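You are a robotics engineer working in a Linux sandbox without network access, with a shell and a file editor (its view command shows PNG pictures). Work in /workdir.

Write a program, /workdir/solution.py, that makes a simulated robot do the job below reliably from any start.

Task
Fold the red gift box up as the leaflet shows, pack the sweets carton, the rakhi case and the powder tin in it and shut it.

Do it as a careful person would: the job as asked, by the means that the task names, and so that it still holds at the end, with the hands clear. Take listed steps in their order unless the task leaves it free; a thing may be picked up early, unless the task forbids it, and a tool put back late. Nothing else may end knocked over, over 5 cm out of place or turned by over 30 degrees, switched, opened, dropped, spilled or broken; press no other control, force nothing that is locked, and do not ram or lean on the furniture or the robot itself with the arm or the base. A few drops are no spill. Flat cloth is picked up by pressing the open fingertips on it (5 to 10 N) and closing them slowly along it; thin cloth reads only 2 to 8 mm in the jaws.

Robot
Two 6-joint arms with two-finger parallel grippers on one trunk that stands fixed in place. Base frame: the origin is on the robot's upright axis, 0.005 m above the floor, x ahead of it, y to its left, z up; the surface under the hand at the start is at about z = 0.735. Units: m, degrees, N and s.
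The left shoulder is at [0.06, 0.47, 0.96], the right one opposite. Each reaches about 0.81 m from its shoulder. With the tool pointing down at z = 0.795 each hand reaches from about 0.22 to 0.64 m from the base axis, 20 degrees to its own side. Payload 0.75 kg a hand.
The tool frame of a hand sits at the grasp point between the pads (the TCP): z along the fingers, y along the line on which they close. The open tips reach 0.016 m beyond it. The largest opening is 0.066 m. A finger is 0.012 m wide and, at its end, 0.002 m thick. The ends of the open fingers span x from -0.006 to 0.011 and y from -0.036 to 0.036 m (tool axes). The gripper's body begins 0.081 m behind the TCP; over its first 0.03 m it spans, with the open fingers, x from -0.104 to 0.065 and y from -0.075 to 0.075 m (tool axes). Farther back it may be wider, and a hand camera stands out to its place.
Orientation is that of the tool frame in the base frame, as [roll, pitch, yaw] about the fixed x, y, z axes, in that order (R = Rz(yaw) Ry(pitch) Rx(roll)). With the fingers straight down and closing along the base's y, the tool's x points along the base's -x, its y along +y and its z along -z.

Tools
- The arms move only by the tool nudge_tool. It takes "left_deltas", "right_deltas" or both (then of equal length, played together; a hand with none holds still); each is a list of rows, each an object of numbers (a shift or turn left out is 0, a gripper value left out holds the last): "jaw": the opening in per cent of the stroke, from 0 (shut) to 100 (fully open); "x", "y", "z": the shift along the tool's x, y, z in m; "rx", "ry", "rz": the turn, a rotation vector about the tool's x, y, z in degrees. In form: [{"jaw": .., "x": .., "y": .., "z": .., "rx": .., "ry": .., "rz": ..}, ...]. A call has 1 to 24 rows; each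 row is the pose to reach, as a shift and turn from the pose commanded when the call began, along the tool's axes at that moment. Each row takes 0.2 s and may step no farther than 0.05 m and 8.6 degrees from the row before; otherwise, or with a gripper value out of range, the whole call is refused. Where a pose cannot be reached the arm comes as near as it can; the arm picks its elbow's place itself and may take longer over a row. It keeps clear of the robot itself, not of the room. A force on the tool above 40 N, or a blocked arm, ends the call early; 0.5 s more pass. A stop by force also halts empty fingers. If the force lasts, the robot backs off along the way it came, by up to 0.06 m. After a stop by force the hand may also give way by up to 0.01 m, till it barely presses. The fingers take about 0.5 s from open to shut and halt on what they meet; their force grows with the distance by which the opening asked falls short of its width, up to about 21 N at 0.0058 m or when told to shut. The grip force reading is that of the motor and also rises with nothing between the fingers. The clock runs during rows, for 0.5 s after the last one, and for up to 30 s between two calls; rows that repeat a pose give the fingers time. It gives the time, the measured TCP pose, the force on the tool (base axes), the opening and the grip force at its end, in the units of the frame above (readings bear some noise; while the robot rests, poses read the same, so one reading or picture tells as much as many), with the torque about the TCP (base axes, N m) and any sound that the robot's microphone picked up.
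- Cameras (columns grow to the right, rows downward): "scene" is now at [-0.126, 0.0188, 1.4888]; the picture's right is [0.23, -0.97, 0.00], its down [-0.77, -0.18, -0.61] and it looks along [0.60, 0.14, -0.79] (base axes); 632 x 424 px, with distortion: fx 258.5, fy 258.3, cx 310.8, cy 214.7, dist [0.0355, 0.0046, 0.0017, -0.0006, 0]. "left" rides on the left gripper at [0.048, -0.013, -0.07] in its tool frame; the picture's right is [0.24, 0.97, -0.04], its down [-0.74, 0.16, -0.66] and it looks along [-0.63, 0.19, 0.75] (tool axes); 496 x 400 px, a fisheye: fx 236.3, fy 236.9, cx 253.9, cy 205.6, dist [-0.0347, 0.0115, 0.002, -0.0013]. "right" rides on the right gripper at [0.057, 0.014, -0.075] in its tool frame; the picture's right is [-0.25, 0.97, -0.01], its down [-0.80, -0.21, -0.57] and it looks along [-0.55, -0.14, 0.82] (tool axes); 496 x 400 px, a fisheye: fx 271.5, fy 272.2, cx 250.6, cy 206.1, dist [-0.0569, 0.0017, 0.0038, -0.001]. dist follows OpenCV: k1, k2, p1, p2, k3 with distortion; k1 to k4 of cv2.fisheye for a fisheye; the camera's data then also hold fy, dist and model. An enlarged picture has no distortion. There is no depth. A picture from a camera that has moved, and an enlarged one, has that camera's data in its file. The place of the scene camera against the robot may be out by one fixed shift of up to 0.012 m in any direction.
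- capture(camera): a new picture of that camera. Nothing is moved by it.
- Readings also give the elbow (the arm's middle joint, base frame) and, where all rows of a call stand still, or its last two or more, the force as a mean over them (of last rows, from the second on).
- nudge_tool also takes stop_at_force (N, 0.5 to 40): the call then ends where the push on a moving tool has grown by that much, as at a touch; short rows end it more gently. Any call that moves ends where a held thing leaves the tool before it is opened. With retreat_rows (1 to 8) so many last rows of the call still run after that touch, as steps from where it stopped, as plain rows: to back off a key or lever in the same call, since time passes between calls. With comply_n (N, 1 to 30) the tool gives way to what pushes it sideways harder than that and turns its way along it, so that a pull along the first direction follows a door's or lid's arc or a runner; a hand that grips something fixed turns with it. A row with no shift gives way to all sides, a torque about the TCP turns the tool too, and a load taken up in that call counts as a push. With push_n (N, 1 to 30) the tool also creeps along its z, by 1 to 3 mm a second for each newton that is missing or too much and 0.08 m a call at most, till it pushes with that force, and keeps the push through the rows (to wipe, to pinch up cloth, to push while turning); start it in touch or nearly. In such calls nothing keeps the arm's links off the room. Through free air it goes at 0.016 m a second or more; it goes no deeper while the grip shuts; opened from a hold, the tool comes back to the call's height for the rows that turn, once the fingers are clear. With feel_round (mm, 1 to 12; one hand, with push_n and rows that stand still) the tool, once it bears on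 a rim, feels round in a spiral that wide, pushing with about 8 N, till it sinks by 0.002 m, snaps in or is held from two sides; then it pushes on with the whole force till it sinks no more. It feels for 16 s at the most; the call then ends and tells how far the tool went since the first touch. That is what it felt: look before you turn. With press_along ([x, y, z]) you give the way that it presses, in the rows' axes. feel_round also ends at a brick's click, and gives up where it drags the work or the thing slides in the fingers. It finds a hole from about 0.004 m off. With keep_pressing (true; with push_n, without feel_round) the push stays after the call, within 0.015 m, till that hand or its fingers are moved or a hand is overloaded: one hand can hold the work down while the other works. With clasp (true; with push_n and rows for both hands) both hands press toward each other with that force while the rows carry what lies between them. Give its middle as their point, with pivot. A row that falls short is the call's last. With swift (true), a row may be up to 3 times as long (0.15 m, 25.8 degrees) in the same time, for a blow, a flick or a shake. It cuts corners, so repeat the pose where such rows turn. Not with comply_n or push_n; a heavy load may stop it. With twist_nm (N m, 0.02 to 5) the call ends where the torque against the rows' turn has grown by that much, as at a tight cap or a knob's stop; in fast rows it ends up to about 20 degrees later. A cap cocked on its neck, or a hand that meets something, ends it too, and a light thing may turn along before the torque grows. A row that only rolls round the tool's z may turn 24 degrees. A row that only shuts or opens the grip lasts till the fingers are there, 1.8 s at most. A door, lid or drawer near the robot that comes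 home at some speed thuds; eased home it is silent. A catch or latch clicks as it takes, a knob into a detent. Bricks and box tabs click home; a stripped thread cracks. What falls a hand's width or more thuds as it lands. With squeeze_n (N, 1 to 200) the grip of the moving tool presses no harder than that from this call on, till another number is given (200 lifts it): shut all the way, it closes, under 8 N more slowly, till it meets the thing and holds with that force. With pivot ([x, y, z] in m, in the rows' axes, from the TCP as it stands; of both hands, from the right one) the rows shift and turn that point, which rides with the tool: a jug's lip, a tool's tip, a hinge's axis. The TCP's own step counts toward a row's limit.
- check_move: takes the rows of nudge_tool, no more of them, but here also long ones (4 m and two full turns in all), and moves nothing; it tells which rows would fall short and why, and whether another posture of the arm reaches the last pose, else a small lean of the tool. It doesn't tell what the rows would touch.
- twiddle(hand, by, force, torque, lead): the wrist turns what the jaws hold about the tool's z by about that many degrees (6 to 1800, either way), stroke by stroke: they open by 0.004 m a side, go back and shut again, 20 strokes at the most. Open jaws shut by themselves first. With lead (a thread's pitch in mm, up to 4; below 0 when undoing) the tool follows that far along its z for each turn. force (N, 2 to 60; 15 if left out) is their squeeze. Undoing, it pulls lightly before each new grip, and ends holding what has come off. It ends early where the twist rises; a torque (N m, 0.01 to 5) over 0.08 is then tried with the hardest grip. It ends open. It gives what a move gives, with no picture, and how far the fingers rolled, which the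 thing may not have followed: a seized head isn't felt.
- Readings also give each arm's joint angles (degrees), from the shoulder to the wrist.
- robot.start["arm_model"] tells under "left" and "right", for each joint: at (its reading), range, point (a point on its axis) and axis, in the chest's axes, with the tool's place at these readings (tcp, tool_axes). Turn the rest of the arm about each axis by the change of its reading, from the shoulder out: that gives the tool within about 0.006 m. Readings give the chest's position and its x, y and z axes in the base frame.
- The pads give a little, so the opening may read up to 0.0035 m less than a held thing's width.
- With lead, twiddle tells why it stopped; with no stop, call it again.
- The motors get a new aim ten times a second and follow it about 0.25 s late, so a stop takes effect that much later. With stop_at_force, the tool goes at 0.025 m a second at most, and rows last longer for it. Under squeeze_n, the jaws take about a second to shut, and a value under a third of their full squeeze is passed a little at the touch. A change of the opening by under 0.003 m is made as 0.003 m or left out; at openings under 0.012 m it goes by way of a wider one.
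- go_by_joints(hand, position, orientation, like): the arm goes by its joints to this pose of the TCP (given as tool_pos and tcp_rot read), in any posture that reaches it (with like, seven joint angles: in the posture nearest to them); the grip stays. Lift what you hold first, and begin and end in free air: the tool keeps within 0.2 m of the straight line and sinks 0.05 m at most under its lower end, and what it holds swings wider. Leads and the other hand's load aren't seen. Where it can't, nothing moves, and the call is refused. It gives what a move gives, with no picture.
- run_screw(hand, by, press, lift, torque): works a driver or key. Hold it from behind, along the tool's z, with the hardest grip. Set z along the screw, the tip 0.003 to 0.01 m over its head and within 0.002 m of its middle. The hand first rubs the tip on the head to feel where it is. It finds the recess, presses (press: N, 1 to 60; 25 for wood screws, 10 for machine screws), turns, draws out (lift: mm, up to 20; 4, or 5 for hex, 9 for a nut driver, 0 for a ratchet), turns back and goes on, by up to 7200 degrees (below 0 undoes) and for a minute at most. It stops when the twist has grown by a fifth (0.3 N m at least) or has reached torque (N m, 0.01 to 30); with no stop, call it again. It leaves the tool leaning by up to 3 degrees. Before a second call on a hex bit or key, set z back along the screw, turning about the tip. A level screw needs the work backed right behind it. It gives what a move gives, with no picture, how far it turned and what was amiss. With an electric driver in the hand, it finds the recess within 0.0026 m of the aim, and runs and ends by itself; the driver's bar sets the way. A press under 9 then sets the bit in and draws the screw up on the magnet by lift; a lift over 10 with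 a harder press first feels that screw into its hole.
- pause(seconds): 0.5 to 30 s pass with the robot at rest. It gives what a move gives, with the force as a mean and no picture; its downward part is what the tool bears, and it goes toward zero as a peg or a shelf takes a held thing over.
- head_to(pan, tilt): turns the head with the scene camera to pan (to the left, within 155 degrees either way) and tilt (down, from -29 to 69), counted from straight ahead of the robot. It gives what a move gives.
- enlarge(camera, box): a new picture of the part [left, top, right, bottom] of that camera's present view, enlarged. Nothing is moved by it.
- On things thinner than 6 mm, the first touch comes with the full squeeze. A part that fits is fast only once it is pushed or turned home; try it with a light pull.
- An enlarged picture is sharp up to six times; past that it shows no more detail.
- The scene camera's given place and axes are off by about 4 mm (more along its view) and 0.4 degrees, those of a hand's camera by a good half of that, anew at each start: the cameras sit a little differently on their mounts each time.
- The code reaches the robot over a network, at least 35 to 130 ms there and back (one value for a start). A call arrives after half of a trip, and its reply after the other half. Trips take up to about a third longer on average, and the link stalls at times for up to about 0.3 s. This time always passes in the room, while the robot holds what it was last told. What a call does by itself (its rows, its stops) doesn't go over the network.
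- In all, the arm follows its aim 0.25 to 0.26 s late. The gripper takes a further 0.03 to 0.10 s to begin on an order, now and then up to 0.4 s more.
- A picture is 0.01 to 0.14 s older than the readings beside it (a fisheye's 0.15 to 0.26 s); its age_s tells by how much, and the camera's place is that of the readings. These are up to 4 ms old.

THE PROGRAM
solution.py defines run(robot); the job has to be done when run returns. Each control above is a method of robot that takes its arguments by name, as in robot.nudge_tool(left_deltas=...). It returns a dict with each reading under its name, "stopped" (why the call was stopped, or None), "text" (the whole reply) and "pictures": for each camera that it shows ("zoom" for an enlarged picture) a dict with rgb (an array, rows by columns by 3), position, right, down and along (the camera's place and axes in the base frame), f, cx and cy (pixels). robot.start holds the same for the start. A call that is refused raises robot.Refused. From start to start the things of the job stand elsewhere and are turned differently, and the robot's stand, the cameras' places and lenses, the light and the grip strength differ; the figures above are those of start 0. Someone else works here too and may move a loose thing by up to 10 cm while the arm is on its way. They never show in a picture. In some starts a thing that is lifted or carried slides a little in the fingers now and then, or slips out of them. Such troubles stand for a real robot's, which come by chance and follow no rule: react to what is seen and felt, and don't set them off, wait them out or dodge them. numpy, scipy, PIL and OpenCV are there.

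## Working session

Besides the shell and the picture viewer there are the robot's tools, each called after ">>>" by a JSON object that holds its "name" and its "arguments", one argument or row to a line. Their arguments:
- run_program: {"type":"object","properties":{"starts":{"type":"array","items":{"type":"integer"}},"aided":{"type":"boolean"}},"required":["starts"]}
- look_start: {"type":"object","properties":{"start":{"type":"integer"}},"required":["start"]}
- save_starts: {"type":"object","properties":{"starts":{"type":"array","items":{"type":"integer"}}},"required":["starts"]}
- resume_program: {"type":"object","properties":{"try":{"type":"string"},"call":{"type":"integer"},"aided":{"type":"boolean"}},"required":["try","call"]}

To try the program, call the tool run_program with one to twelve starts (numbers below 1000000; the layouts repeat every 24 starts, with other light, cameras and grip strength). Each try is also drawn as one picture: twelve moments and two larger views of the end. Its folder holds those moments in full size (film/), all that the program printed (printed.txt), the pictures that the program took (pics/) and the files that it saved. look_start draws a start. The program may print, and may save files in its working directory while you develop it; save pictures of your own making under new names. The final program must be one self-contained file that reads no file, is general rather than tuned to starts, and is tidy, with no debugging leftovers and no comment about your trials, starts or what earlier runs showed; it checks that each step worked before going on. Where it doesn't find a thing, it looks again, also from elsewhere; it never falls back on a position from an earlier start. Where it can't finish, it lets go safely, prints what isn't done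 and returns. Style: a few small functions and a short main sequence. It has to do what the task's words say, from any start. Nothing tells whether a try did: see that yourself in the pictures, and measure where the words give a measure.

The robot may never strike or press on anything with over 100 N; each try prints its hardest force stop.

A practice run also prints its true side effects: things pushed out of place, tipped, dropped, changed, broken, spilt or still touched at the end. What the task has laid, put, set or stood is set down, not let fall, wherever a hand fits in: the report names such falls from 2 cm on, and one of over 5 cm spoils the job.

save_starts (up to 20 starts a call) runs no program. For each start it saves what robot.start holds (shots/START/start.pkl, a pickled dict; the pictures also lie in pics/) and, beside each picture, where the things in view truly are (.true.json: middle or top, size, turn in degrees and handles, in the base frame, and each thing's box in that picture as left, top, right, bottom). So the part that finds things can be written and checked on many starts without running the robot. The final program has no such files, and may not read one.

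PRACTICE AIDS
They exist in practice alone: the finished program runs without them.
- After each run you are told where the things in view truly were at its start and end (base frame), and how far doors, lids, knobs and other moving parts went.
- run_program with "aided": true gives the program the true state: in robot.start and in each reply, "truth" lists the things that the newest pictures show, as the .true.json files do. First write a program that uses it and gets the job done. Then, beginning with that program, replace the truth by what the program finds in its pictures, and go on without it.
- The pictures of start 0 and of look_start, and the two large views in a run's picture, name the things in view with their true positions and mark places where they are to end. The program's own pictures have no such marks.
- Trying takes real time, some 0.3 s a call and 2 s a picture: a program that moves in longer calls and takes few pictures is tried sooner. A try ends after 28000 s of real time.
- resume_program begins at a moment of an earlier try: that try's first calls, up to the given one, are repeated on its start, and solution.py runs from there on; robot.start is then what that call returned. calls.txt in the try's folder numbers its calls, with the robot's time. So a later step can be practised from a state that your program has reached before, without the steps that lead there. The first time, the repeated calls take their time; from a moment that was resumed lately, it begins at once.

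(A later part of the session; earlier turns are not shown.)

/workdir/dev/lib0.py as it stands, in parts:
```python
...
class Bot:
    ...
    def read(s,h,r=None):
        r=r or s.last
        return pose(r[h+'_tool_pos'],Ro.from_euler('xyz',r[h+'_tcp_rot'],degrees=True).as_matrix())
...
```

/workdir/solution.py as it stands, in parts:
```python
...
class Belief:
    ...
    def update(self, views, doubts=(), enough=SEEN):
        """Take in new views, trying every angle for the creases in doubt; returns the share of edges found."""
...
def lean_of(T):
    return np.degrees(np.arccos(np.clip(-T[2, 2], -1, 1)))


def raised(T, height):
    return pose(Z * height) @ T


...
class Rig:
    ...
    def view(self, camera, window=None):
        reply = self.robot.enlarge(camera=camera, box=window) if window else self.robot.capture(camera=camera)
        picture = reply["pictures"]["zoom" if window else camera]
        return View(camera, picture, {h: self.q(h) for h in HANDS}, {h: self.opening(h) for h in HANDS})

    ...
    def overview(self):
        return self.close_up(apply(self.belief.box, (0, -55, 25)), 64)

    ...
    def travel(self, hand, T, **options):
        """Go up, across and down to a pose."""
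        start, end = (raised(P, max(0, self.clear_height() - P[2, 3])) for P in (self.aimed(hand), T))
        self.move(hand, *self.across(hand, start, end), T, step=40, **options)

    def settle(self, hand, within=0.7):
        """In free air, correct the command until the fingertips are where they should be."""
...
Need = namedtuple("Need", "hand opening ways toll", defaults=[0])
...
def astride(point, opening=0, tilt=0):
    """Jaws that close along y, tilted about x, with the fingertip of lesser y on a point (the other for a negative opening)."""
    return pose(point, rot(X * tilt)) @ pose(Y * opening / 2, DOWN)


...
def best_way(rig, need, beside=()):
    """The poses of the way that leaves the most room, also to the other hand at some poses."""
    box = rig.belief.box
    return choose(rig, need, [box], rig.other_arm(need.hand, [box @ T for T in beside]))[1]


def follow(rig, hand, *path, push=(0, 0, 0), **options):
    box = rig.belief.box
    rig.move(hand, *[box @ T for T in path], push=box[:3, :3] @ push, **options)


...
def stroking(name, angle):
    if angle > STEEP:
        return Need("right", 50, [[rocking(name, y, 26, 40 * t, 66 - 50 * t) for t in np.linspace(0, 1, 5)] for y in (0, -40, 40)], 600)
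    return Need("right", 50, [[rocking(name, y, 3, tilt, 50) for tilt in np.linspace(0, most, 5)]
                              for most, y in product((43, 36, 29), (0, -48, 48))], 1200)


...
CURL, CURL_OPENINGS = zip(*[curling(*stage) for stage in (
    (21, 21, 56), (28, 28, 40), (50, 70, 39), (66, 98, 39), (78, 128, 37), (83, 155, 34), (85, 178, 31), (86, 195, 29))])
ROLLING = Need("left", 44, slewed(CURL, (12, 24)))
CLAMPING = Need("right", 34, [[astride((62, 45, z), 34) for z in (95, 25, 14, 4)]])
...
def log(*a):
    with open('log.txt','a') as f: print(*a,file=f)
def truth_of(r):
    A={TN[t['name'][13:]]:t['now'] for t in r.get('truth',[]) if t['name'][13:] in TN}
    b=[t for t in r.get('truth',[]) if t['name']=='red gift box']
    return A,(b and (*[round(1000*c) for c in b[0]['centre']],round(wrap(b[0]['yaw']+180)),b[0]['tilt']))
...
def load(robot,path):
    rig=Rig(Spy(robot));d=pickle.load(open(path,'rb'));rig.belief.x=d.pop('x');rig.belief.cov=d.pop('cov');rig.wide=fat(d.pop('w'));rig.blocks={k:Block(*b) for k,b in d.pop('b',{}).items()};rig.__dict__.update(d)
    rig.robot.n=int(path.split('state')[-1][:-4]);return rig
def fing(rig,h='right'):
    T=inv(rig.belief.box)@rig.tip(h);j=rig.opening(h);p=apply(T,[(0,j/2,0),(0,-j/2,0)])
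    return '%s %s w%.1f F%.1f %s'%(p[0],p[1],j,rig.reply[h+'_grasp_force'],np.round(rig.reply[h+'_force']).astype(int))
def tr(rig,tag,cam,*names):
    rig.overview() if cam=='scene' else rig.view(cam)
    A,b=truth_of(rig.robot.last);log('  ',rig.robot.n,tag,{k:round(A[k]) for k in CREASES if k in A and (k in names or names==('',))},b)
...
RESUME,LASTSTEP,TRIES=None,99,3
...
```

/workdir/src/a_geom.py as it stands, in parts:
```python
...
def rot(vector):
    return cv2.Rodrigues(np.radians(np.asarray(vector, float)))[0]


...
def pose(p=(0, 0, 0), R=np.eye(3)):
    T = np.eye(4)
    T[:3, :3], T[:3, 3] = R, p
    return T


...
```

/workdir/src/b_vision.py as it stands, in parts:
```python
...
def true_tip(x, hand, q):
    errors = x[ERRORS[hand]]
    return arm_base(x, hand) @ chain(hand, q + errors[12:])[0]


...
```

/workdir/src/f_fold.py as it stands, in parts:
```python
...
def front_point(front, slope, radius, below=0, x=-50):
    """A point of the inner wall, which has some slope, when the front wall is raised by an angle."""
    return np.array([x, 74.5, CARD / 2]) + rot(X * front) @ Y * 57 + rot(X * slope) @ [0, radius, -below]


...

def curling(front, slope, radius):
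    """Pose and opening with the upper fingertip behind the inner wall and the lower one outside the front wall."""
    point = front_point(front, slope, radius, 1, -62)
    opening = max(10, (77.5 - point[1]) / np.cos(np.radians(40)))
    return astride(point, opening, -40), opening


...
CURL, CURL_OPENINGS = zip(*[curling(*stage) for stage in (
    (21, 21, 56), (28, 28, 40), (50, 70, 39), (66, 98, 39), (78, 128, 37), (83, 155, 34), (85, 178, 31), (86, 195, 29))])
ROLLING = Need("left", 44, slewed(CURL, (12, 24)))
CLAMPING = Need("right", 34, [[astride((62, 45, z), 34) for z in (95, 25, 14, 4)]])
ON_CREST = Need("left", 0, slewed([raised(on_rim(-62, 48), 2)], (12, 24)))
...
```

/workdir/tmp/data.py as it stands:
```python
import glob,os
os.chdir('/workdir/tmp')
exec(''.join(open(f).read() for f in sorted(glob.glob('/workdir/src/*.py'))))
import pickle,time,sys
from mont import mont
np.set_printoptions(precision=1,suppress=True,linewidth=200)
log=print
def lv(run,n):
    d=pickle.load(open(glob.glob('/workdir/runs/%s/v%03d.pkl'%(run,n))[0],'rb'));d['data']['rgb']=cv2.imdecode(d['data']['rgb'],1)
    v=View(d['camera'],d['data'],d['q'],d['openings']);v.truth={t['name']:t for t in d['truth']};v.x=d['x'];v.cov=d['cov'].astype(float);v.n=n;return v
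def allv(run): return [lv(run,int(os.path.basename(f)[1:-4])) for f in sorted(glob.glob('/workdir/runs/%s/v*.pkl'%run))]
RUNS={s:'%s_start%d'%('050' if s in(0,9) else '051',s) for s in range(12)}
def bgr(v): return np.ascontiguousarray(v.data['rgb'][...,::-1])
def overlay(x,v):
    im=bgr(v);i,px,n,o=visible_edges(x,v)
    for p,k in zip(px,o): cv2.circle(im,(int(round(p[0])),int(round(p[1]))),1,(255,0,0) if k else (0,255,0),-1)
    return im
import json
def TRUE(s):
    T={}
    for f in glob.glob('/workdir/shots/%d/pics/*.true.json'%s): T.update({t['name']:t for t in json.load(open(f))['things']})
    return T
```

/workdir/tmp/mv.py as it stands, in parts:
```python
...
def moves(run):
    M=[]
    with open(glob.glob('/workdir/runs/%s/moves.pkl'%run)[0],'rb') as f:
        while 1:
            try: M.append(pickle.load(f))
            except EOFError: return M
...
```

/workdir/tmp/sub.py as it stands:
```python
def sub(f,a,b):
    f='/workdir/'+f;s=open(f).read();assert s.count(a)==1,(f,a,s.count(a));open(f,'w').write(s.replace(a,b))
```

```bash
cd /workdir && ./ll 073_start5 190
```

```text
== saved 32 next step 1 t=45
 look 50 0.87 [465.4 -97.1 19.8] (464, -97, 742, 20, 0) ns 22/17.7
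 look 67 0.73 [467.2 -95.6 20. ] (465, -96, 742, 20, 0) ns 37/34.6
 !! 73 stopped in row 13 (right hand) the held thing left the tool
MISHAP stopped in row 13 (right hand) the held thing left the tool [rock_s, follow, move]
== saved 76 mishap t=124
 slide [ 437.9 -138.4] 21
 look 85 0.76 [463.9 -96.9 20.3] (462, -97, 742, 20, 0) ns 53/34.8
 look 94 0.22 0.56 [ 431.4 -107.5 27.2] (429, -108, 742, 27, 0) ns 46/25.0
 look 98 0.92 [ 431.4 -107.5 27.1] (429, -108, 742, 27, 0) ns 29/25.0
 look 113 0.69 [ 433.9 -105.2 27.3] (432, -105, 742, 27, 0) ns 43/40.2
 look 128 0.81 [ 433.8 -105. 27.6] (432, -105, 742, 28, 0) ns 56/53.7
 slide [ 418.6 -118.9] 27
 look 144 0.76 [ 436.9 -102.3 27.9] (435, -102, 742, 28, 0) ns 83/84.1
 slide [ 390.6 -125.4] 11
 !! 178 right hand out of reach, approached as fas the arm can row 1 (row 1 the arm cant take that pose from this posture; short by 0.0 m and 3.0 degrees)
 look 265 0.9 [ 348.8 -150.4 9.7] (347, -151, 742, 10, 0) fs 6/5.9
 look 282 0.9 [ 340.9 -152.9 9.1] (339, -154, 742, 9, 0) fs 26/26.2
 look 298 0.86 [ 332.7 -157. 9.4] (331, -158, 742, 10, 0) fs 40/39.8
 look 315 0.9 [ 326.9 -160. 9.6] (325, -161, 742, 10, 0) fs 53/51.6
 look 330 0.85 [ 319.6 -162.9 9.8] (317, -164, 742, 10, 0) fs 86/84.1
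== saved 331 next step 2 t=521
 slide [ 422. -218.2] 28
== saved 362 next step 3 t=585
 look 383 0.75 [ 423.1 -212. 28.9] (422, -214, 742, 29, 0) ffe 85/84.2
 look 398 0.71 [ 423.3 -212.2 29. ] (421, -214, 742, 29, 0) nfe 83/83.6
== saved 401 next step 4 t=669
 look 415 0.8 [ 425.3 -207.1 30.7] (423, -209, 743, 31, 0) rim 2/14.5 inner 45/29.0
 look 418 0.77 [ 425.4 -207.2 30.8] (423, -209, 743, 31, 0) rim 2/14.4 inner 45/29.4
 look 429 0.77 [ 424.9 -207.2 30.9] (423, -209, 742, 31, 0) front 36/37.1 inner 17/15.8
 slide [ 461.5 -179.9] 28
 461 {front 93, rim 14, inner 73} (470, -175, 742, 30, 0)
 463 {front 93, rim 14, inner 73} (470, -175, 742, 30, 0)
 465 {front 93, rim 14, inner 73} (470, -175, 742, 30, 0)
 look 470 0.33 0.6 [ 472.3 -172.4 30.1] (470, -175, 742, 30, 0) front 91/92.9 rim 90/14.0 inner 90/73.1 fs 90/82.0 ffe 90/109.5 ns 90/82.0 nfe 89/109.6
 !! 471 left hand out of reach, approached as fas the arm can row 1 (row 1 the arm would meet the other arm; short by 0.011 m and 1.0 degrees)
MISHAP the left arm fell short [lock_front, latch, press, approach, follow, move]
== saved 471 mishap t=793
 look 481 0.15 0.57 [ 480.2 -226.3 29.4] (479, -228, 742, 29, 0) front 51/? inner 36/? ns 90/81.8
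 slide [ 461.7 -179.6] 28
 look 487 0.47 0.48 [ 480.1 -226.3 29.4] (479, -228, 742, 29, 0) rim 90/1.5 inner 36/43.0 fs 89/81.8 ffe 90/84.4 ns 90/81.8 nfe 90/83.6
 look 494 0.51 [ 464.1 -180.2 28.3] (462, -182, 742, 28, 0) rim 90/1.5 inner 36/42.9 fs 89/81.8 ffe 90/84.4 ns 90/84.6 nfe 90/83.7
 look 497 0.56 [ 464. -180.4 28.3] (462, -182, 742, 28, 0) inner 36/42.9 fs 89/81.8 ffe 90/84.4 ns 90/84.6 nfe 90/83.7
 look 505 0.48 0.47 [ 464. -180.7 28.3] (462, -182, 742, 28, 0) rim 90/1.5 inner 36/42.9 fs 89/81.8 ns 90/84.5 nfe 90/83.7
 515 {front 90, rim 22, inner 136} (473, -177, 807, 39, 61)
 517 {front 90, rim 22, inner 136} (473, -177, 807, 39, 61)
 519 {front 90, rim 22, inner 136} (473, -177, 807, 39, 61)
 look 524 0.1 0.01 [ 560.7 -157.5 -16.7] (473, -177, 807, 39, 61) front 90/90.3 rim 90/22.6 inner 90/135.6
MISHAP the box doesnt look as it should [lock_front, latch, press, approach, look2, look, require]
== saved 524 mishap t=866
 look 534 0.02 0.39 [ 521.3 -251.5 37.7] (499, -225, 742, 38, 0) front 15/? inner 51/? ns 90/84.5
 slide [ 479.4 -188.2] 29
 look 540 0.42 0.37 [ 505.3 -227.5 37.7] (499, -225, 742, 38, 0) front 15/52.7 rim 90/10.9 inner 51/80.3 fs 90/84.5 ffe 90/84.5 ns 90/84.5 nfe 90/83.9
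MISHAP the box doesnt look as it should [lock_front, raise_front, make_room, slide, slide, approach, look2, look, require]
== saved 540 mishap t=891
 541 end {front 53, rim 11, inner 80, back 0, fs 84, ffe 84, fbe -1, ns 84, nfe 84, nbe 0, nwing 1} (499, -225, 742, 38, 0)
```

```bash
cd /workdir && ls runs/073_start5 | grep -v "^v[0-9]\|^state" ; ls runs/073_start5/film; ls runs/073_start5/pics | awk -F_ '$1>=440' | head -40 | tr '\n' ' '; ./lg 073_start5 | sed -n '/next step 4/,/saved 471/p' | cut -c1-170; cat tmp/mont.py tmp/st.py tmp/mv.py
```

```text
calls.txt
film
film.png
log.txt
moves.pkl
pics
printed.txt
solution.py
00_0s.png
01_31s.png
02_70s.png
03_107s.png
04_150s.png
05_255s.png
06_361s.png
07_571s.png
08_675s.png
09_792s.png
10_866s.png
11_891s.png
442_zoom.json 442_zoom.png 443_right.json 443_right.png 449_zoom.json 449_zoom.png 450_right.json 450_right.png 461_zoom.json 461_zoom.png 463_zoom.json 463_zoom.png 464_right.json 464_right.png 471_zoom.json 471_zoom.png 475_zoom.json 475_zoom.png 476_left.json 476_left.png 479_zoom.json 479_zoom.png 480_right.json 480_right.png 486_zoom.json 486_zoom.png 487_right.json 487_right.png 490_zoom.json 490_zoom.png 491_right.json 491_right.png 499_zoom.json 499_zoom.png 500_left.json 500_left.png 509_right.json 509_right.png 511_right.json 511_right.png == saved 401 next step 4 t=669
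 look 404 0.62 [ 421.8 -210.2 28.9] (420, -212, 742, 29, 0) 
 grip take_inner_wall r 0 [-97.8 -20. 24.3] [-97. -20. 24.4] w0.8 F33.1 [0 0 6]
 grip take_inner_wall l 0 [-26.7 155.6 79.7] [-26.2 154.9 80.7] w1.3 F13.6 [ 2 -1 -6]
 look 415 0.8 [ 425.3 -207.1 30.7] (423, -209, 743, 31, 0) rim 2/14.5 inner 45/29.0
 look 418 0.77 [ 425.4 -207.2 30.8] (423, -209, 743, 31, 0) rim 2/14.4 inner 45/29.4
 wait [-34.4 -38.4 1.7] [ -34.3 -104.2 1.6] w65.8 F0.1 [ 3 2 23]
 424 peak {front 69, rim -4, inner 0} (423, -209, 742, 31, 0)
 look 429 0.77 [ 424.9 -207.2 30.9] (423, -209, 742, 31, 0) front 36/37.1 inner 17/15.8
 slide [ 461.5 -179.9] 28
 look 433 0.7 [ 425.1 -208.1 30.8] (423, -210, 742, 31, 0) 
 grip slide r 0 [-95. 0.3 25.7] [-94.2 0.3 25.9] w0.8 F32.9 [-2 -1 1]
 look 440 0.77 [ 460.8 -178.5 28.5] (459, -180, 742, 29, 0) 
 look 443 0.82 [ 460.8 -178.5 28.5] (459, -180, 742, 29, 0) 
 look 452 0.73 [ 460.6 -178.7 28.5] (459, -180, 742, 29, 0) 
 grip lock_front r 0 [74.9 70. 58.2] [74.9 70. 58.2] w0.0 F25.8 [-1 0 27]
 461 {front 93, rim 14, inner 73} (470, -175, 742, 30, 0)
 grip lock_front r 0 [74.9 69.9 58.2] [74.9 69.9 58.2] w0.0 F25.5 [-1 0 27]
 463 {front 93, rim 14, inner 73} (470, -175, 742, 30, 0)
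 grip lock_front r 0 [74.9 69.9 58.2] [74.9 69.9 58.2] w0.0 F26.3 [-1 -1 27]
 465 {front 93, rim 14, inner 73} (470, -175, 742, 30, 0)
 look 470 0.33 0.6 [ 472.3 -172.4 30.1] (470, -175, 742, 30, 0) front 91/92.9 rim 90/14.0 inner 90/73.1 fs 90/82.0 ffe 90/109.5 ns 90/82.0 nfe 89/109.6
 !! 471 left hand out of reach, approached as fas the arm can row 1 (row 1 the arm would meet the other arm; short by 0.011 m and 1.0 degrees)
MISHAP the left arm fell short [lock_front, latch, press, approach, follow, move, send2, send0, send]
== saved 471 mishap t=793
import sys,cv2,numpy as np
def mont(files,out,cols=3,scale=1.0,crop=None):
    ims=[]
    for f in files:
        im=cv2.imread(f) if isinstance(f,str) else f
        if crop: im=im[crop[1]:crop[3],crop[0]:crop[2]]
        im=cv2.resize(im,None,fx=scale,fy=scale,interpolation=cv2.INTER_CUBIC if scale>1 else cv2.INTER_AREA)
        if isinstance(f,str): cv2.putText(im,f[-28:],(2,12),0,0.4,(0,255,255),1)
        ims.append(im)
    h=max(i.shape[0] for i in ims);w=max(i.shape[1] for i in ims)
    rows=(len(ims)+cols-1)//cols
    M=np.zeros((rows*h,cols*w,3),np.uint8)
    for k,im in enumerate(ims):
        M[k//cols*h:k//cols*h+im.shape[0],k%cols*w:k%cols*w+im.shape[1]]=im
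    cv2.imwrite(out,M)
if __name__=='__main__':
    mont(sys.argv[4:],sys.argv[1],int(sys.argv[2]),float(sys.argv[3]))
__name__='x';exec(open('/workdir/dev/fake.py').read())
def state(run,n):
    d=pickle.load(open(glob.glob('/workdir/runs/%s/state%d.pkl'%(run,n))[0],'rb'));rig=Rig(Fake());rig.reply=dict(rig.reply);rig.t=0
    rig.belief.x=d.pop('x');rig.belief.cov=d.pop('cov');d.pop('w');rig.blocks={k:Block(*b) for k,b in d.pop('b').items()};rig.__dict__.update(d);return rig
def show(rig,tag,need,box=None,other=None):
    box=rig.belief.box if box is None else box
    for i,way in enumerate(need.ways):
        for f,F in enumerate(FLIPS):
            m=np.min([rig.margins(need.hand,box@T@F,need.opening,other) for T in way],0);print(tag,i,f,*['%s %.0f'%(w,v) for w,v in zip(WHY+list(rig.blocks)+['arm'],m) if v<25],'|',joints(need.hand,box@way[-1]@F).round())
exec(open('/workdir/tmp/data.py').read())
def moves(run):
    M=[]
    with open(glob.glob('/workdir/runs/%s/moves.pkl'%run)[0],'rb') as f:
        while 1:
            try: M.append(pickle.load(f))
            except EOFError: return M
def torque(m):
    h=m['h'];T,el,wr,ax=chain(h,m['q']);tcp=apply(T,-TCP_TO_TIP);F=np.array(m['r'].get('mean force',m['r']['force']))
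    return np.cross(ax,tcp-np.array([SHOULDER[h]]*2+[el]+[wr]*3))@F/1000+ax@m['r']['moment']
```

```bash
cd /workdir && ./lg 073_start5 | sed -n '/look 144/,/look 282/p' | cut -c1-150
```

```text
 look 144 0.76 [ 436.9 -102.3 27.9] (435, -102, 742, 28, 0) ns 83/84.1
 grip slide r 0 [-93.6 0.6 22.9] [-92.8 0.6 22.9] w0.8 F33.2 [2 3 4]
 look 151 0.72 [ 416.9 -121.9 27.1] (415, -122, 742, 27, 0) 
 look 154 0.74 [ 416.9 -121.9 27.1] (415, -122, 742, 27, 0) 
 slide [ 390.6 -125.4] 11
 look 157 0.72 [ 416.9 -121.9 27.1] (415, -122, 742, 27, 0) 
 grip slide r 0 [-95. 0.3 24. ] [-94.2 0.3 24.1] w0.8 F32.8 [1 2 4]
 look 164 0.7 [ 389.7 -126.3 11.5] (388, -127, 742, 12, 0) 
 look 167 0.7 [ 389.7 -126.3 11.5] (388, -127, 742, 12, 0) 
 wait [84.1 -2.6 1.1] [123.6 -2.4 29.6] w48.8 F0.0 [ 7 8 11]
 177 peak {fs 0} (385, -128, 742, 11, 0)
 !! 178 right hand out of reach, approached as fas the arm can row 1 (row 1 the arm cant take that pose from this posture; short by 0.0 m and 3.0 degr
 look 183 0.75 [ 384.7 -129.9 11.3] (383, -130, 742, 11, 0) 
 wait [81.7 -3.1 1.3] [120.5 -2.8 28.7] w47.5 F0.0 [9 8 7]
 193 peak {fs 0} (379, -132, 742, 11, 0)
 look 199 0.73 [ 378.1 -133.5 11. ] (376, -134, 742, 11, 0) 
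 wait [80.2 -1.5 1.5] [118.7 -1.3 28.5] w47.0 F0.0 [8 7 8]
 210 peak {fs 0} (371, -137, 742, 11, 0)
 look 216 0.74 [ 370.5 -137.9 10.5] (369, -138, 742, 11, 0) 
 wait [83.4 -3.1 1.6] [123.7 -2.8 30. ] w49.3 F0.2 [8 8 9]
 227 peak {fs 0} (366, -140, 742, 10, 0)
 look 233 0.82 [ 365.2 -140.9 10.3] (363, -141, 742, 10, 0) 
 wait [82.8 -1. 1.7] [122.4 -0.6 29.4] w48.3 F0.1 [8 6 9]
 243 peak {fs 1} (359, -144, 742, 10, 0)
 look 249 0.93 [ 357.6 -145.6 10.3] (356, -146, 742, 10, 0) 
 wait [84.5 -2.7 1.7] [123.1 -2.5 29.8] w47.8 F0.1 [6 7 9]
 259 peak {fs 6} (350, -149, 742, 10, 0)
 look 265 0.9 [ 348.8 -150.4 9.7] (347, -151, 742, 10, 0) fs 6/5.9
 wait [83.6 -2.1 1.9] [123. -2.3 35.9] w52.0 F5.1 [ 4 0 24]
 276 peak {fs 52} (343, -152, 742, 9, 0)
 look 282 0.9 [ 340.9 -152.9 9.1] (339, -154, 742, 9, 0) fs 26/26.2
```

```bash
cd /workdir && cat > dev/p1.py <<'EOF'
def allt(rig,tag,cams=('scene',)):
    A={};b=None
    for c in cams:
        rig.overview() if c=='scene' else rig.view(c)
        a,bb=truth_of(rig.robot.last);A.update(a);b=bb or b
    log(rig.robot.n,tag,*[A.get(k,'?') for k in('front','rim','inner','far side','near side','far front ear','near front ear')],b)
def run(robot):
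    rig=load(robot,'/workdir/runs/%s/state%d.pkl'%RESUME[:2]);belief=rig.belief
    curl = best_way(rig, ROLLING, best_way(rig, CLAMPING, CURL[-1:]))
    clamp = best_way(rig, CLAMPING, curl[-1:])
    try:
        for k,(T,w) in enumerate(zip(curl,CURL_OPENINGS)):
            follow(rig,'left',T,jaw=[w],step=7)
            if k: log('  ',fing(rig,'left'));allt(rig,'curl%d'%k,('scene','left'))
        rig.travel("right", belief.box @ clamp[0], jaw=34);rig.settle("right", 1.2);allt(rig,'over',('scene','right'))
        for z in 58,52,46,40,32,25:
            follow(rig,'right',raised(clamp[1],z-25),step=6);log('  ',fing(rig));allt(rig,'z%d'%z,('scene','right'))
    except Failed as e: log('fail',e)
EOF
./rs 073_start6 265 4 && cat dev/p1.py >> solution.py
```

```text
(no output)
```

>>> {"name": "resume_program", "arguments": {
  "try": "073_start6",
  "call": 265,
  "aided": true
}}

```text
start 6: the program ran to its end; ended at 493 s after 23 calls; force stops 0; side effects: gift front is still touched; gift inner is still touched; picture: runs/074_start6/film.png
truly, at the start (base frame, m): red gift box middle [0.384, -0.212, 0.733], turned 138.0 degrees; sweets carton middle [0.593, 0.073, 0.751], turned 70.0 degrees; red gift box inside top [0.383, -0.212, 0.734], turned 138.0 degrees; rakhi case middle [0.523, 0.11, 0.751], turned -126.0 degrees; powder tin middle [0.441, 0.155, 0.751], turned -73.0 degrees; red gift box right side middle [0.296, -0.134, 0.733], turned to 0.0 degrees (shut 90.0, open 0.0); red gift box right front ear middle [0.364, -0.058, 0.733], turned to -0.0 degrees (shut 90.0, open 0.0); red gift box right back ear middle [0.23, -0.209, 0.733], turned to 0.0 degrees (shut 90.0, open 0.0); red gift box front wall middle [0.451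, -0.136, 0.733], turned to -0.0 degrees (shut 90.0, open 0.0); red gift box back wall middle [0.317, -0.287, 0.733], turned to -0.0 degrees (shut 90.0, open 0.0); red gift box wall top middle [0.47, -0.115, 0.733], turned to -0.0 degrees (shut 90.0, open 0.0); red gift box inner wall middle [0.488, -0.094, 0.733], turned to -0.0 degrees (shut 90.0, open 0.0); small project board middle [0.512, 0.127, 0.737], turned -116.0 degrees; red gift box left side middle [0.471, -0.29, 0.733], turned to -0.0 degrees (shut 90.0, open 0.0); red gift box right lid wing middle [0.169, -0.29, 0.733], turned to 0.0 degrees (shut 90.0, open 0.0); red gift box lid middle [0.252, -0.359, 0.733], turned to 0.0 degrees (shut 90.0, open 0.0)
truly, at the end (base frame, m): red gift box middle [0.389, -0.21, 0.733], turned 172.0 degrees; sweets carton middle [0.593, 0.073, 0.751], turned 70.0 degrees; red gift box inside top [0.389, -0.212, 0.734], turned 172.0 degrees; rakhi case middle [0.523, 0.11, 0.751], turned -126.0 degrees; powder tin middle [0.441, 0.155, 0.751], turned -73.0 degrees; red gift box right front ear middle [0.333, -0.135, 0.763], turned to 100.4 degrees (shut 90.0, open 0.0); red gift box wall top middle [0.399, -0.138, 0.788], turned to 11.4 degrees (shut 90.0, open 0.0); red gift box inner wall middle [0.395, -0.164, 0.789], turned to 80.0 degrees (shut 90.0, open 0.0); red gift box front wall middle [0.399, -0.137, 0.76], turned to 91.6 degrees (shut 90.0, open 0.0); red gift box right side middle [0.295, -0.197, 0.759], turned to 82.6 degrees (shut 90.0, open 0.0); red gift box right back ear middle [0.281, -0.296, 0.759], turned to -1.3 degrees (shut 90.0, open 0.0); red gift box back wall middle [0.375, -0.31, 0.733], turned to 0.0 degrees (shut 90.0, open 0.0);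 red gift box left back ear middle [0.469, -0.323, 0.759], turned to -1.1 degrees (shut 90.0, open 0.0); red gift box left side middle [0.482, -0.223, 0.759], turned to 82.6 degrees (shut 90.0, open 0.0); red gift box lid middle [0.361, -0.406, 0.733], turned to -0.0 degrees (shut 90.0, open 0.0); red gift box right lid wing middle [0.254, -0.395, 0.734], turned to 0.4 degrees (shut 90.0, open 0.0)
truly, parts that move: red gift box right side turns from 90 (shut) to 0 (open) degrees: 0 at the start, 0 to 142.4 on the way, 82.6 at the end; red gift box right front ear turns from 90 (shut) to 0 (open) degrees: -0 at the start, -9.7 to 143.2 on the way, 100.4 at the end; red gift box right back ear turns from 90 (shut) to 0 (open) degrees: 0 at the start, -9.7 to 0 on the way, -1.3 at the end; red gift box front wall turns from 90 (shut) to 0 (open) degrees: -0 at the start, -2.9 to 93.4 on the way, 91.6 at the end; red gift box back wall turns from 90 (shut) to 0 (open) degrees: -0 at the start, -0.5 to 3.7 on the way, 0 at the end; red gift box wall top turns from 90 (shut) to 0 (open) degrees: -0 at the start, -4.1 to 14.8 on the way, 11.4 at the end; red gift box inner wall turns from 90 (shut) to 0 (open) degrees: -0 at the start, -0 to 80 on the way, 80 at the end; red gift box left side turns from 90 (shut) to 0 (open) degrees: -0 at the start, -0 to 142.3 on the way, 82.6 at the end
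```

```bash
cd /workdir && ./lg 074
```

```text
 [-63.1 166.6 36. ] [-61.4 158.8 42.7] w10.4 F0.1 [-7 7 6]
269 curl1 35.9 0.1 16.4 81.7 83.4 ? 84.6 (389, -208, 733, -8, 0)
 [-61. 133.5 69.7] [-59.4 125.9 76.2] w10.2 F0.0 [ 0 0 -6]
272 curl2 51.0 1.7 19.8 81.7 83.4 ? 84.6 (389, -208, 733, -8, 0)
 [-59.6 102.6 81.2] [-57.9 94.9 87.7] w10.2 F0.2 [-8 13 2]
275 curl3 68.5 4.0 25.7 81.2 82.8 85.3 85.9 (389, -208, 733, -8, 0)
 [-59.7 77.6 72.2] [-56.7 64. 83.9] w18.2 F0.0 [-6 11 2]
278 curl4 88.7 4.8 27.7 80.8 82.5 89.4 89.4 (389, -208, 733, -8, 0)
 [-61.3 76.7 51.8] [-55.7 50.5 74.7] w35.2 F1.5 [-5 12 6]
281 curl5 91.1 11.1 45.8 80.8 82.4 94.6 95.7 (389, -208, 733, -8, 0)
 [-61.3 75.4 40.2] [-55. 46.7 65.6] w38.8 F1.7 [-5 9 7]
284 curl6 93.1 13.4 60.6 80.7 82.3 108.1 112.1 (389, -208, 733, -8, 0)
 [-60.5 75.1 36. ] [-55. 48.5 59.6] w36.0 F21.5 [-4 10 16]
287 curl7 93.0 11.2 74.2 80.9 82.1 107.3 110.6 (389, -208, 733, -8, 0)
 !! 288 stopped in row 5 (left hand) the held thing left the tool; the commanded pose is now the measured one
fail stopped in row 5 (left hand) the held thing left the tool; the commanded pose is now the measured one
```

```bash
cd /workdir && cat > tmp/e.py <<'EOF'
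exec(open('tmp/sub.py').read())
sub('src/f_fold.py','''def curling(front, slope, radius):
    """Pose and opening with the upper fingertip behind the inner wall and the lower one outside the front wall."""
    point = front_point(front, slope, radius, 1, -62)
    opening = max(10, (77.5 - point[1]) / np.cos(np.radians(40)))''','''def curling(front, slope, radius):
    """Pose and opening with the upper fingertip behind the inner wall and the lower one a little outside the front wall."""
    point = front_point(front, slope, radius, 1, -62)
    opening = max(10, (77.5 + point[2] / 11 - point[1]) / np.cos(np.radians(40)))''')
sub('src/f_fold.py','(85, 178, 31), (86, 195, 29))','(85, 178, 31), (86, 195, 29), (86, 215, 28))')
sub('src/f_fold.py','CLAMPING = Need("right", 34, [[astride((62, 45, z), 34) for z in (95, 25, 14, 4)]])','CLAMPING = Need("right", 40, [[astride((62, 45, z), 40) for z in (95, 25, 14, 4)]])')
sub('src/f_fold.py','clamp[0], jaw=34)','clamp[0], jaw=CLAMPING.opening)')
sub('dev/p1.py','jaw=34','jaw=40')
sub('dev/p1.py','if k: log','if k>3: log')
EOF
python3 tmp/e.py; ./rs 073_start6 265 4 && cat dev/p1.py >> solution.py
```

```text
(no output)
```

>>> {"name": "resume_program", "arguments": {
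  "try": "073_start6",
  "call": 265,
  "aided": true
}}

```text
start 6: the program ran to its end; ended at 505 s after 42 calls; force stops 0; side effects: gift inner is still touched; picture: runs/075_start6/film.png
truly, at the start (base frame, m): red gift box middle [0.384, -0.212, 0.733], turned 138.0 degrees; sweets carton middle [0.593, 0.073, 0.751], turned 70.0 degrees; red gift box inside top [0.383, -0.212, 0.734], turned 138.0 degrees; rakhi case middle [0.523, 0.11, 0.751], turned -126.0 degrees; powder tin middle [0.441, 0.155, 0.751], turned -73.0 degrees; red gift box right side middle [0.296, -0.134, 0.733], turned to 0.0 degrees (shut 90.0, open 0.0); red gift box right front ear middle [0.364, -0.058, 0.733], turned to -0.0 degrees (shut 90.0, open 0.0); red gift box right back ear middle [0.23, -0.209, 0.733], turned to 0.0 degrees (shut 90.0, open 0.0); red gift box front wall middle [0.451, -0.136, 0.733], turned to -0.0 degrees (shut 90.0, open 0.0); red gift box back wall middle [0.317, -0.287, 0.733], turned to -0.0 degrees (shut 90.0, open 0.0); red gift box wall top middle [0.47, -0.115, 0.733], turned to -0.0 degrees (shut 90.0, open 0.0); red gift box inner wall middle [0.488, -0.094, 0.733], turned to -0.0 degrees (shut 90.0, open 0.0); small project board middle [0.512, 0.127, 0.737], turned -116.0 degrees; red gift box left side middle [0.471, -0.29, 0.733], turned to -0.0 degrees (shut 90.0, open 0.0); red gift box right lid wing middle [0.169, -0.29, 0.733], turned to 0.0 degrees (shut 90.0, open 0.0); red gift box lid middle [0.252, -0.359, 0.733], turned to 0.0 degrees (shut 90.0, open 0.0)
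truly, at the end (base frame, m): red gift box middle [0.389, -0.21, 0.733], turned 172.0 degrees; sweets carton middle [0.593, 0.073, 0.751], turned 70.0 degrees; red gift box inside top [0.389, -0.211, 0.734], turned 172.0 degrees; rakhi case middle [0.523, 0.11, 0.751], turned -126.0 degrees; powder tin middle [0.441, 0.155, 0.751], turned -73.0 degrees; red gift box right front ear middle [0.336, -0.129, 0.761], turned to 89.6 degrees (shut 90.0, open 0.0); red gift box wall top middle [0.399, -0.137, 0.788], turned to 17.3 degrees (shut 90.0, open 0.0); red gift box front wall middle [0.399, -0.136, 0.76], turned to 89.9 degrees (shut 90.0, open 0.0); red gift box inner wall middle [0.397, -0.155, 0.772], turned to 118.8 degrees (shut 90.0, open 0.0); red gift box left side middle [0.481, -0.223, 0.759], turned to 85.7 degrees (shut 90.0, open 0.0); red gift box right side middle [0.297, -0.197, 0.759], turned to 85.7 degrees (shut 90.0, open 0.0); red gift box left back ear middle [0.468, -0.322, 0.759], turned to -1.1 degrees (shut 90.0, open 0.0); red gift box right back ear middle [0.282, -0.296, 0.759], turned to -1.3 degrees (shut 90.0, open 0.0); red gift box back wall middle [0.375, -0.31, 0.733], turned to -0.0 degrees (shut 90.0, open 0.0); gift box leaflet middle [0.69, -0.245, 0.865], turned -103.0 degrees; red gift box left lid wing middle [0.468, -0.424, 0.734], turned to 1.4 degrees (shut 90.0, open 0.0)
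truly, parts that move: red gift box right side turns from 90 (shut) to 0 (open) degrees: 0 at the start, 0 to 85.7 on the way, 85.7 at the end; red gift box right front ear turns from 90 (shut) to 0 (open) degrees: -0 at the start, -0 to 91.8 on the way, 89.6 at the end; red gift box right back ear turns from 90 (shut) to 0 (open) degrees: 0 at the start, -1.3 to 0 on the way, -1.3 at the end; red gift box front wall turns from 90 (shut) to 0 (open) degrees: -0 at the start, -0 to 90.7 on the way, 89.9 at the end; red gift box back wall turns from 90 (shut) to 0 (open) degrees: -0 at the start, -0 to -0 on the way, -0 at the end; red gift box wall top turns from 90 (shut) to 0 (open) degrees: -0 at the start, -0 to 17.3 on the way, 17.3 at the end; red gift box inner wall turns from 90 (shut) to 0 (open) degrees: -0 at the start, -0 to 119 on the way, 118.8 at the end; red gift box left side turns from 90 (shut) to 0 (open) degrees: -0 at the start, -0 to 85.7 on the way, 85.7 at the end
```

```bash
cd /workdir && ./lg 075
```

```text
 [-60.4 85.6 67.4] [-55.7 64.8 85.3] w27.9 F0.3 [-7 14 4]
272 curl4 86.1 6.0 31.4 80.8 82.5 88.8 88.9 (389, -208, 733, -8, 0)
 [-61.9 82.8 46.9] [-54.9 50.5 75.1] w43.5 F0.9 [-6 10 6]
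275 curl5 90.7 11.1 46.0 80.8 82.5 91.6 91.8 (389, -208, 733, -8, 0)
 [-62.3 80. 34.9] [-55.1 47.6 63.6] w43.9 F1.6 [-5 9 7]
278 curl6 89.1 12.1 70.8 81.4 82.5 89.4 89.5 (389, -208, 733, -8, 0)
 [-61.9 77.9 30.7] [-55.2 47.3 58. ] w41.5 F1.5 [-1 1 7]
281 curl7 90.0 11.9 80.7 81.9 82.5 90.5 90.4 (389, -208, 733, -8, 0)
 [-59.7 76.6 30.9] [-54.8 51.7 53.1] w33.7 F5.9 [ 2 1 12]
284 curl8 90.2 6.8 99.2 82.9 82.9 90.0 90.0 (389, -208, 733, -8, 0)
289 over 89.8 10.9 109.6 84.3 84.3 89.6 89.6 (389, -210, 733, -8, 0)
 [63. 85. 59.2] [63.2 45.1 59. ] w39.9 F0.1 [2 1 4]
292 z58 89.7 10.9 111.4 84.6 84.6 ? 89.6 (389, -210, 733, -8, 0)
 [62.1 84.3 53.2] [62.3 44.4 53.1] w39.9 F0.0 [-1 -1 4]
295 z52 89.7 10.9 112.0 84.6 84.6 ? 89.6 (389, -210, 733, -8, 0)
 [63.1 85.3 47.5] [63.3 45.4 47.3] w39.9 F0.2 [2 2 4]
298 z46 89.7 10.9 112.5 84.7 84.7 ? 89.6 (389, -210, 733, -8, 0)
 [62.3 84.5 40.5] [62.5 44.6 40.4] w39.9 F0.0 [1 2 4]
301 z40 89.8 10.9 113.0 84.8 84.8 ? 89.6 (389, -210, 733, -8, 0)
 [62.8 85.1 35.9] [63. 45. 35.6] w40.1 F0.8 [ 0 -1 6]
304 z32 89.9 13.3 116.6 85.1 85.1 ? 89.6 (389, -210, 733, -8, 0)
 [63.9 84.6 29.9] [64. 44.5 29.6] w40.1 F0.9 [-1 -1 7]
307 z25 89.9 17.3 118.8 85.6 85.6 ? 89.6 (389, -210, 733, -8, 0)
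```

```bash
cd /workdir && P=runs/073_start5/pics; python3 tmp/mont.py tmp/m.png 3 0.8 $P/499_zoom.png $P/500_left.png $P/509_right.png; cat > tmp/q.py <<'EOF'
import sys
exec(open('/workdir/tmp/mv.py').read())
run,a,b,st=sys.argv[1],int(sys.argv[2]),int(sys.argv[3]),int(sys.argv[4])
x=pickle.load(open(glob.glob('/workdir/runs/%s/state%d.pkl'%(run,st))[0],'rb'))['x'];B=inv(pose(x[:3],rot(Z*x[5])))
np.set_printoptions(precision=1,suppress=True,linewidth=200)
for m in moves(run):
    if a<=m['n']<=b:
        h=m['h'];T=B@true_tip(x,h,m['q']);A=B@true_tip(x,h,m['aim'])
        print(m['n'],h[0],m['fn'][-4:-2],T[:3,3],'lag',(T-A)[:3,3],'dq',m['q']-m['aim'],'w%.1f F%.0f'%(1000*m['r']['grip_width'],m['r']['grasp_force']),np.round(m['r']['force']).astype(int))
EOF
python3 tmp/q.py 073_start5 500 516 505 | sed "s/  */ /g;s/'//g"
```

```text
501 l [approach, travel] [-61. 187.1 48.7] lag [0.1 2.2 1.6] dq [ 0. -0.5 0.7 0.1 -0.2 0.1] w30.0 F0 [-1 -1 3]
507 l [lock_front, follow] [-61.2 53.5 65.7] lag [ 0.8 -10.3 26.1] dq [ 0.1 -1.5 -0.8 1.1 -0.7 -0.3] w35.2 F0 [ 4 -10 14]
508 r [lock_front, travel] [60.7 64.1 93.3] lag [-1.3 2.1 -1.7] dq [ 0.2 -0.2 0.8 0.1 -0.6 -0.3] w34.3 F0 [-15 -13 -1]
509 r [lock_front, settle] [62. 63.3 95.4] lag [0. 1.3 0.4] dq [ 0.2 0.1 -0.3 -0.3 0.3 0.5] w34.3 F0 [-15 -14 0]
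510 r [lock_front, settle] [62.7 61.4 97. ] lag [ 0.7 -0.6 2. ] dq [-0. 0.3 -1. -0.1 0.9 0.2] w34.3 F0 [10 9 -2]
511 r [lock_front, settle] [62.7 62.7 94. ] lag [ 0.7 0.7 -1. ] dq [-0.1 0.1 -0. 0.5 -0.2 -0.4] w34.3 F0 [20 18 -1]
512 r [lock_front, follow] [67.2 65.9 54.7] lag [ 5.2 3.9 29.7] dq [ 0. -3.2 0.4 0.7 0.5 -1.8] w33.8 F0 [-5 -4 35]
513 l [lock_front, follow] [-63.5 113.9 91.1] lag [-1.5 0.1 1.5] dq [-0.2 -0.2 0.2 0.3 -0.1 -0.5] w37.0 F0 [ 6 -16 -4]
514 r [lock_front, grip2] [62.7 65.4 25.9] lag [0.7 3.4 0.9] dq [ 0.2 -0.4 0.6 0.4 -0.9 -0.2] w0.3 F0 [5 6 6]
516 r [lock_front, grip2] [62.7 65.3 25.8] lag [0.7 3.3 0.8] dq [ 0.2 -0.4 0.6 0.4 -0.9 -0.1] w0.3 F0 [6 7 6]
```

```bash
cd /workdir && python3 tmp/q.py 073_start5 184 193 183 | sed "s/  */ /g;s/'//g"; echo; python3 tmp/q.py 073_start5 250 259 249 | sed "s/  */ /g;s/'//g"; ./lg 073_start6 | grep -B1 "peak {fs" | head -3;  ./lg 068_start0 | grep -B2 "peak {fs" | head -3; ./lg 073_start5 | sed -n '/look 67/,/look 98/p' | cut -c1-150
```

```text
184 r [rock_side, follow] [117.4 -1.8 10.1] lag [ 0.4 -1.8 -2.3] dq [-0.3 0.7 -0.8 0.4 0.7 -0.4] w66.0 F0 [-8 -6 3]
185 r [rock_side, follow] [117.2 -1.4 5. ] lag [ 0.1 -1.4 -0.4] dq [-0.3 0.5 -0.9 0.5 1. -0.4] w66.0 F0 [3 3 4]
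186 r [rock_side, settle] [117.2 -2.8 1.3] lag [ 0.2 -2.8 -4.1] dq [-0.2 0.4 0. -0.1 -0.1 -0. ] w66.0 F0 [19 15 -6]
187 r [rock_side, settle] [116.2 -0.7 2.6] lag [-0.8 -0.7 -2.9] dq [-0. 0.4 -0.1 0.1 0.1 0. ] w66.0 F0 [12 10 -6]
188 r [rock_side, settle] [117. 0.3 5.9] lag [0. 0.3 0.5] dq [ 0. -0.1 0.1 0. -0.1 -0.1] w66.0 F0 [18 14 -5]
189 r [rock_side, follow] [116.1 -0.4 -0.7] lag [-1. -0.4 -1.2] dq [-0. -0.3 0.8 0.2 -0.6 -0.3] w66.0 F0 [-1 -2 22]
191 r [rock_side, follow] [101.2 -3. 15. ] lag [-4.7 -3. -2.6] dq [-0.5 -0.5 1.1 2.2 -1.2 -2.5] w47.5 F0 [10 9 6]

250 r [approach, follow] [112.6 -0.2 56.2] lag [-0.4 -0.2 0.6] dq [-0.1 -0.2 0.3 0.2 -0.2 -0.1] w66.0 F0 [14 12 -3]
251 r [rock_side, follow] [115.4 -0.4 13.2] lag [-1.7 -0.4 0.8] dq [ 0. -0.6 1.1 0.1 -0.7 -0.2] w66.0 F0 [0 0 3]
252 r [rock_side, follow] [114.1 -0.9 2.9] lag [-3. -0.9 -2.5] dq [ 0.1 -0.2 0.9 0. -0.4 -0.1] w66.0 F0 [-8 -7 3]
253 r [rock_side, settle] [115.8 0.1 4. ] lag [-1.3 0.1 -1.4] dq [ 0.1 0.1 0.2 -0. -0. -0. ] w66.0 F0 [-13 -10 3]
254 r [rock_side, settle] [117.1 0.2 5.2] lag [ 0. 0.2 -0.2] dq [-0.1 0.3 -0.5 0.3 0.5 -0.2] w66.0 F0 [ 3 3 -3]
255 r [rock_side, follow] [119.1 1. -0.3] lag [ 2. 1. -0.7] dq [-0.1 0.3 -0.5 0.3 -0.2 0.1] w65.5 F0 [-7 -6 21]
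257 r [rock_side, follow] [103.9 -2.6 15.8] lag [-2. -2.6 -2. ] dq [-0.6 -0.3 0.6 1.6 -1.1 -2. ] w47.8 F0 [ 7 7 10]
 wait [87.6 -0.4 2.3] [131.2 -0.6 34.6] w54.2 F5.1 [ 2 0 23]
 45 peak {fs 42} (385, -212, 733, -42, 0)
--
 look 36 0.94 [ 389.1 -144.9 9.9] (392, -141, 736, 10, 0) 
 wait [85.1 -0.3 2.3] [122. 0. 28.9] w45.5 F0.2 [ 3 2 10]
 46 peak {fs 15} (385, -141, 736, 8, 0)
 look 67 0.73 [467.2 -95.6 20. ] (465, -96, 742, 20, 0) ns 37/34.6
 !! 73 stopped in row 13 (right hand) the held thing left the tool; the commanded pose is now the measured one
MISHAP stopped in row 13 (right hand) the held thing left the tool; the commanded pose is now the measured one [rock_s, follow, move, send2, send0, se
== saved 76 mishap t=124
 slide [ 437.9 -138.4] 21
 look 85 0.76 [463.9 -96.9 20.3] (462, -97, 742, 20, 0) ns 53/34.8
 grip slide r 0 [-107.9 -2.6 19. ] [-107.9 -2.6 19. ] w0.0 F2.4 [ 0 -2 3]
 look 94 0.22 0.56 [ 431.4 -107.5 27.2] (429, -108, 742, 27, 0) ns 46/25.0
 look 98 0.92 [ 431.4 -107.5 27.1] (429, -108, 742, 27, 0) ns 29/25.0
```

```bash
cd /workdir && cat > dev/p2.py <<'EOF'
def run(robot):
    rig=load(robot,'/workdir/runs/%s/state%d.pkl'%RESUME[:2]);name='far side'
    way=best_way(rig, stroking(name, 0));log('y',way[0][1,3],lean_of(way[-1]))
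    at, wide, down = partial(rocking, name, way[0][1, 3], 7), 66, -22 * Z
    follow(rig, "right", at(-1.9, wide, 45), at(-1.9, wide, 12), jaw=wide)
    follow(rig, "right", at(-1.9, wide, 5), step=5)
    rig.settle("right")
    follow(rig, "right", at(-1.9, wide), step=3, push=down);log(fing(rig));tr(rig,'down','right',name)
    try:
        for ts in np.r_[-1.9,-1.9:-1.3:4j],np.r_[-1.1:-.7:3j],np.r_[-.5:-.1:3j],[2],[5],[8],[11],[14,17]:
            follow(rig, "right", *[at(tilt, wide - 7 - tilt / 8) for tilt in ts], step=4, push=down, jaw=wide - 18, squeeze=7)
            log(ts[-1],fing(rig));tr(rig,'','right',name)
    except Failed as e: log('fail',e)
EOF
./rs 073_start5 183 1 && cat dev/p2.py >> solution.py
```

```text
(no output)
```

>>> {"name": "resume_program", "arguments": {
  "try": "073_start5",
  "call": 183,
  "aided": true
}}

```text
start 5: the program ran to its end; ended at 308 s after 23 calls; force stops 0; side effects: gift is still touched; picture: runs/076_start5/film.png
truly, at the start (base frame, m): red gift box middle [0.456, -0.101, 0.742], turned -160.0 degrees; sweets carton middle [0.316, 0.284, 0.759], turned 86.0 degrees; red gift box inside top [0.457, -0.102, 0.743], turned -160.0 degrees; rakhi case middle [0.424, 0.262, 0.758], turned 84.0 degrees; powder tin middle [0.492, 0.232, 0.759], turned 166.0 degrees; red gift box right front ear middle [0.312, -0.046, 0.742], turned to -0.0 degrees (shut 90.0, open 0.0); red gift box front wall middle [0.421, -0.006, 0.742], turned to -0.0 degrees (shut 90.0, open 0.0); small project board middle [0.418, 0.271, 0.745], turned 81.0 degrees; red gift box wall top middle [0.412, 0.02, 0.742], turned to -0.0 degrees (shut 90.0, open 0.0); red gift box right side middle [0.346, -0.141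, 0.742], turned to -0.0 degrees (shut 90.0, open 0.0); red gift box inner wall middle [0.402, 0.047, 0.742], turned to -0.0 degrees (shut 90.0, open 0.0); red gift box right back ear middle [0.381, -0.235, 0.742], turned to 0.0 degrees (shut 90.0, open 0.0); red gift box left front ear middle [0.531, 0.035, 0.742], turned to -0.0 degrees (shut 90.0, open 0.0); red gift box back wall middle [0.491, -0.195, 0.742], turned to -0.0 degrees (shut 90.0, open 0.0); red gift box left side middle [0.566, -0.06, 0.742], turned to -0.0 degrees (shut 90.0, open 0.0); red gift box left back ear middle [0.6, -0.154, 0.742], turned to 0.0 degrees (shut 90.0, open 0.0)
truly, at the end (base frame, m): red gift box middle [0.379, -0.132, 0.742], turned -169.0 degrees; sweets carton middle [0.316, 0.284, 0.759], turned 86.0 degrees; red gift box inside top [0.38, -0.134, 0.743], turned -169.0 degrees; rakhi case middle [0.424, 0.262, 0.758], turned 84.0 degrees; powder tin middle [0.492, 0.232, 0.759], turned 166.0 degrees; red gift box left side middle [0.494, -0.11, 0.742], turned to 0.0 degrees (shut 90.0, open 0.0); red gift box left front ear middle [0.475, -0.011, 0.742], turned to 0.1 degrees (shut 90.0, open 0.0); red gift box left back ear middle [0.513, -0.208, 0.742], turned to 0.2 degrees (shut 90.0, open 0.0); red gift box front wall middle [0.36, -0.034, 0.742], turned to 0.2 degrees (shut 90.0, open 0.0); red gift box back wall middle [0.399, -0.231, 0.742], turned to 0.0 degrees (shut 90.0, open 0.0); red gift box wall top middle [0.355, -0.006, 0.742], turned to 0.0 degrees (shut 90.0, open 0.0); red gift box inner wall middle [0.349, 0.022, 0.743], turned to 0.0 degrees (shut 90.0, open 0.0); red gift box right side middle [0.287, -0.15, 0.768], turned to 82.8 degrees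 (shut 90.0, open 0.0); red gift box left lid wing middle [0.524, -0.309, 0.742], turned to 0.3 degrees (shut 90.0, open 0.0); red gift box right front ear middle [0.268, -0.051, 0.768], turned to 0.2 degrees (shut 90.0, open 0.0); red gift box right back ear middle [0.306, -0.249, 0.768], turned to 0.2 degrees (shut 90.0, open 0.0)
truly, parts that move: red gift box right front ear turns from 90 (shut) to 0 (open) degrees: -0 at the start, -11.1 to 0.2 on the way, 0.2 at the end; red gift box front wall turns from 90 (shut) to 0 (open) degrees: -0 at the start, -0 to 0.2 on the way, 0.2 at the end; red gift box wall top turns from 90 (shut) to 0 (open) degrees: -0 at the start, -0 to -0 on the way, 0 at the end; red gift box right side turns from 90 (shut) to 0 (open) degrees: -0 at the start, -0 to 143.1 on the way, 82.8 at the end; red gift box inner wall turns from 90 (shut) to 0 (open) degrees: -0 at the start, -0 to -0 on the way, 0 at the end; red gift box right back ear turns from 90 (shut) to 0 (open) degrees: 0 at the start, -11.1 to 0.2 on the way, 0.2 at the end; red gift box left front ear turns from 90 (shut) to 0 (open) degrees: -0 at the start, -0 to 0.2 on the way, 0.1 at the end; red gift box back wall turns from 90 (shut) to 0 (open) degrees: -0 at the start, -0.5 to 0.1 on the way, 0 at the end
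```

```bash
cd /workdir && ./lg 076
```

```text
y 1.3471114790620886e-15 43.0
[83.1 0.9 0.5] [149.1 1. -1.8] w66.0 F0.1 [10 9 26]
 190 down {fs 0} (383, -130, 742, 11, 0)
-1.3 [83.2 0.5 0.6] [142.9 0.3 -0.9] w59.7 F8.6 [17 13 12]
 192 {fs 1} (383, -130, 742, 11, 0)
-0.7 [82.9 -0.3 0.5] [141.9 -0.4 -0.3] w59.0 F7.3 [10 8 12]
 194 {fs 1} (382, -131, 742, 11, 0)
-0.1 [82.5 -0.4 0.6] [141.5 -0.5 0.2] w59.0 F6.5 [16 13 11]
 196 {fs 2} (382, -131, 742, 11, 0)
2 [81.7 -0.9 0.5] [140.2 -1.1 2.4] w58.5 F5.5 [15 13 12]
 198 {fs 4} (381, -132, 742, 11, 0)
5 [81.7 -1.1 0.5] [140. -1.4 5.1] w58.5 F4.7 [14 10 12]
 200 {fs 8} (380, -132, 742, 11, 0)
8 [81.2 -1.2 0.7] [139. -1.5 8.4] w58.3 F4.5 [13 12 11]
 202 {fs 11} (380, -132, 742, 11, 0)
11 [82.7 -1.5 0.5] [128.6 -1.6 8.8] w46.7 F0.0 [ 6 6 13]
 204 {fs 0} (379, -132, 742, 11, 0)
17 [82.7 -1.6 0.7] [127.1 -1.7 13.6] w46.2 F0.0 [10 10 11]
 206 {fs 0} (379, -132, 742, 11, 0)
```

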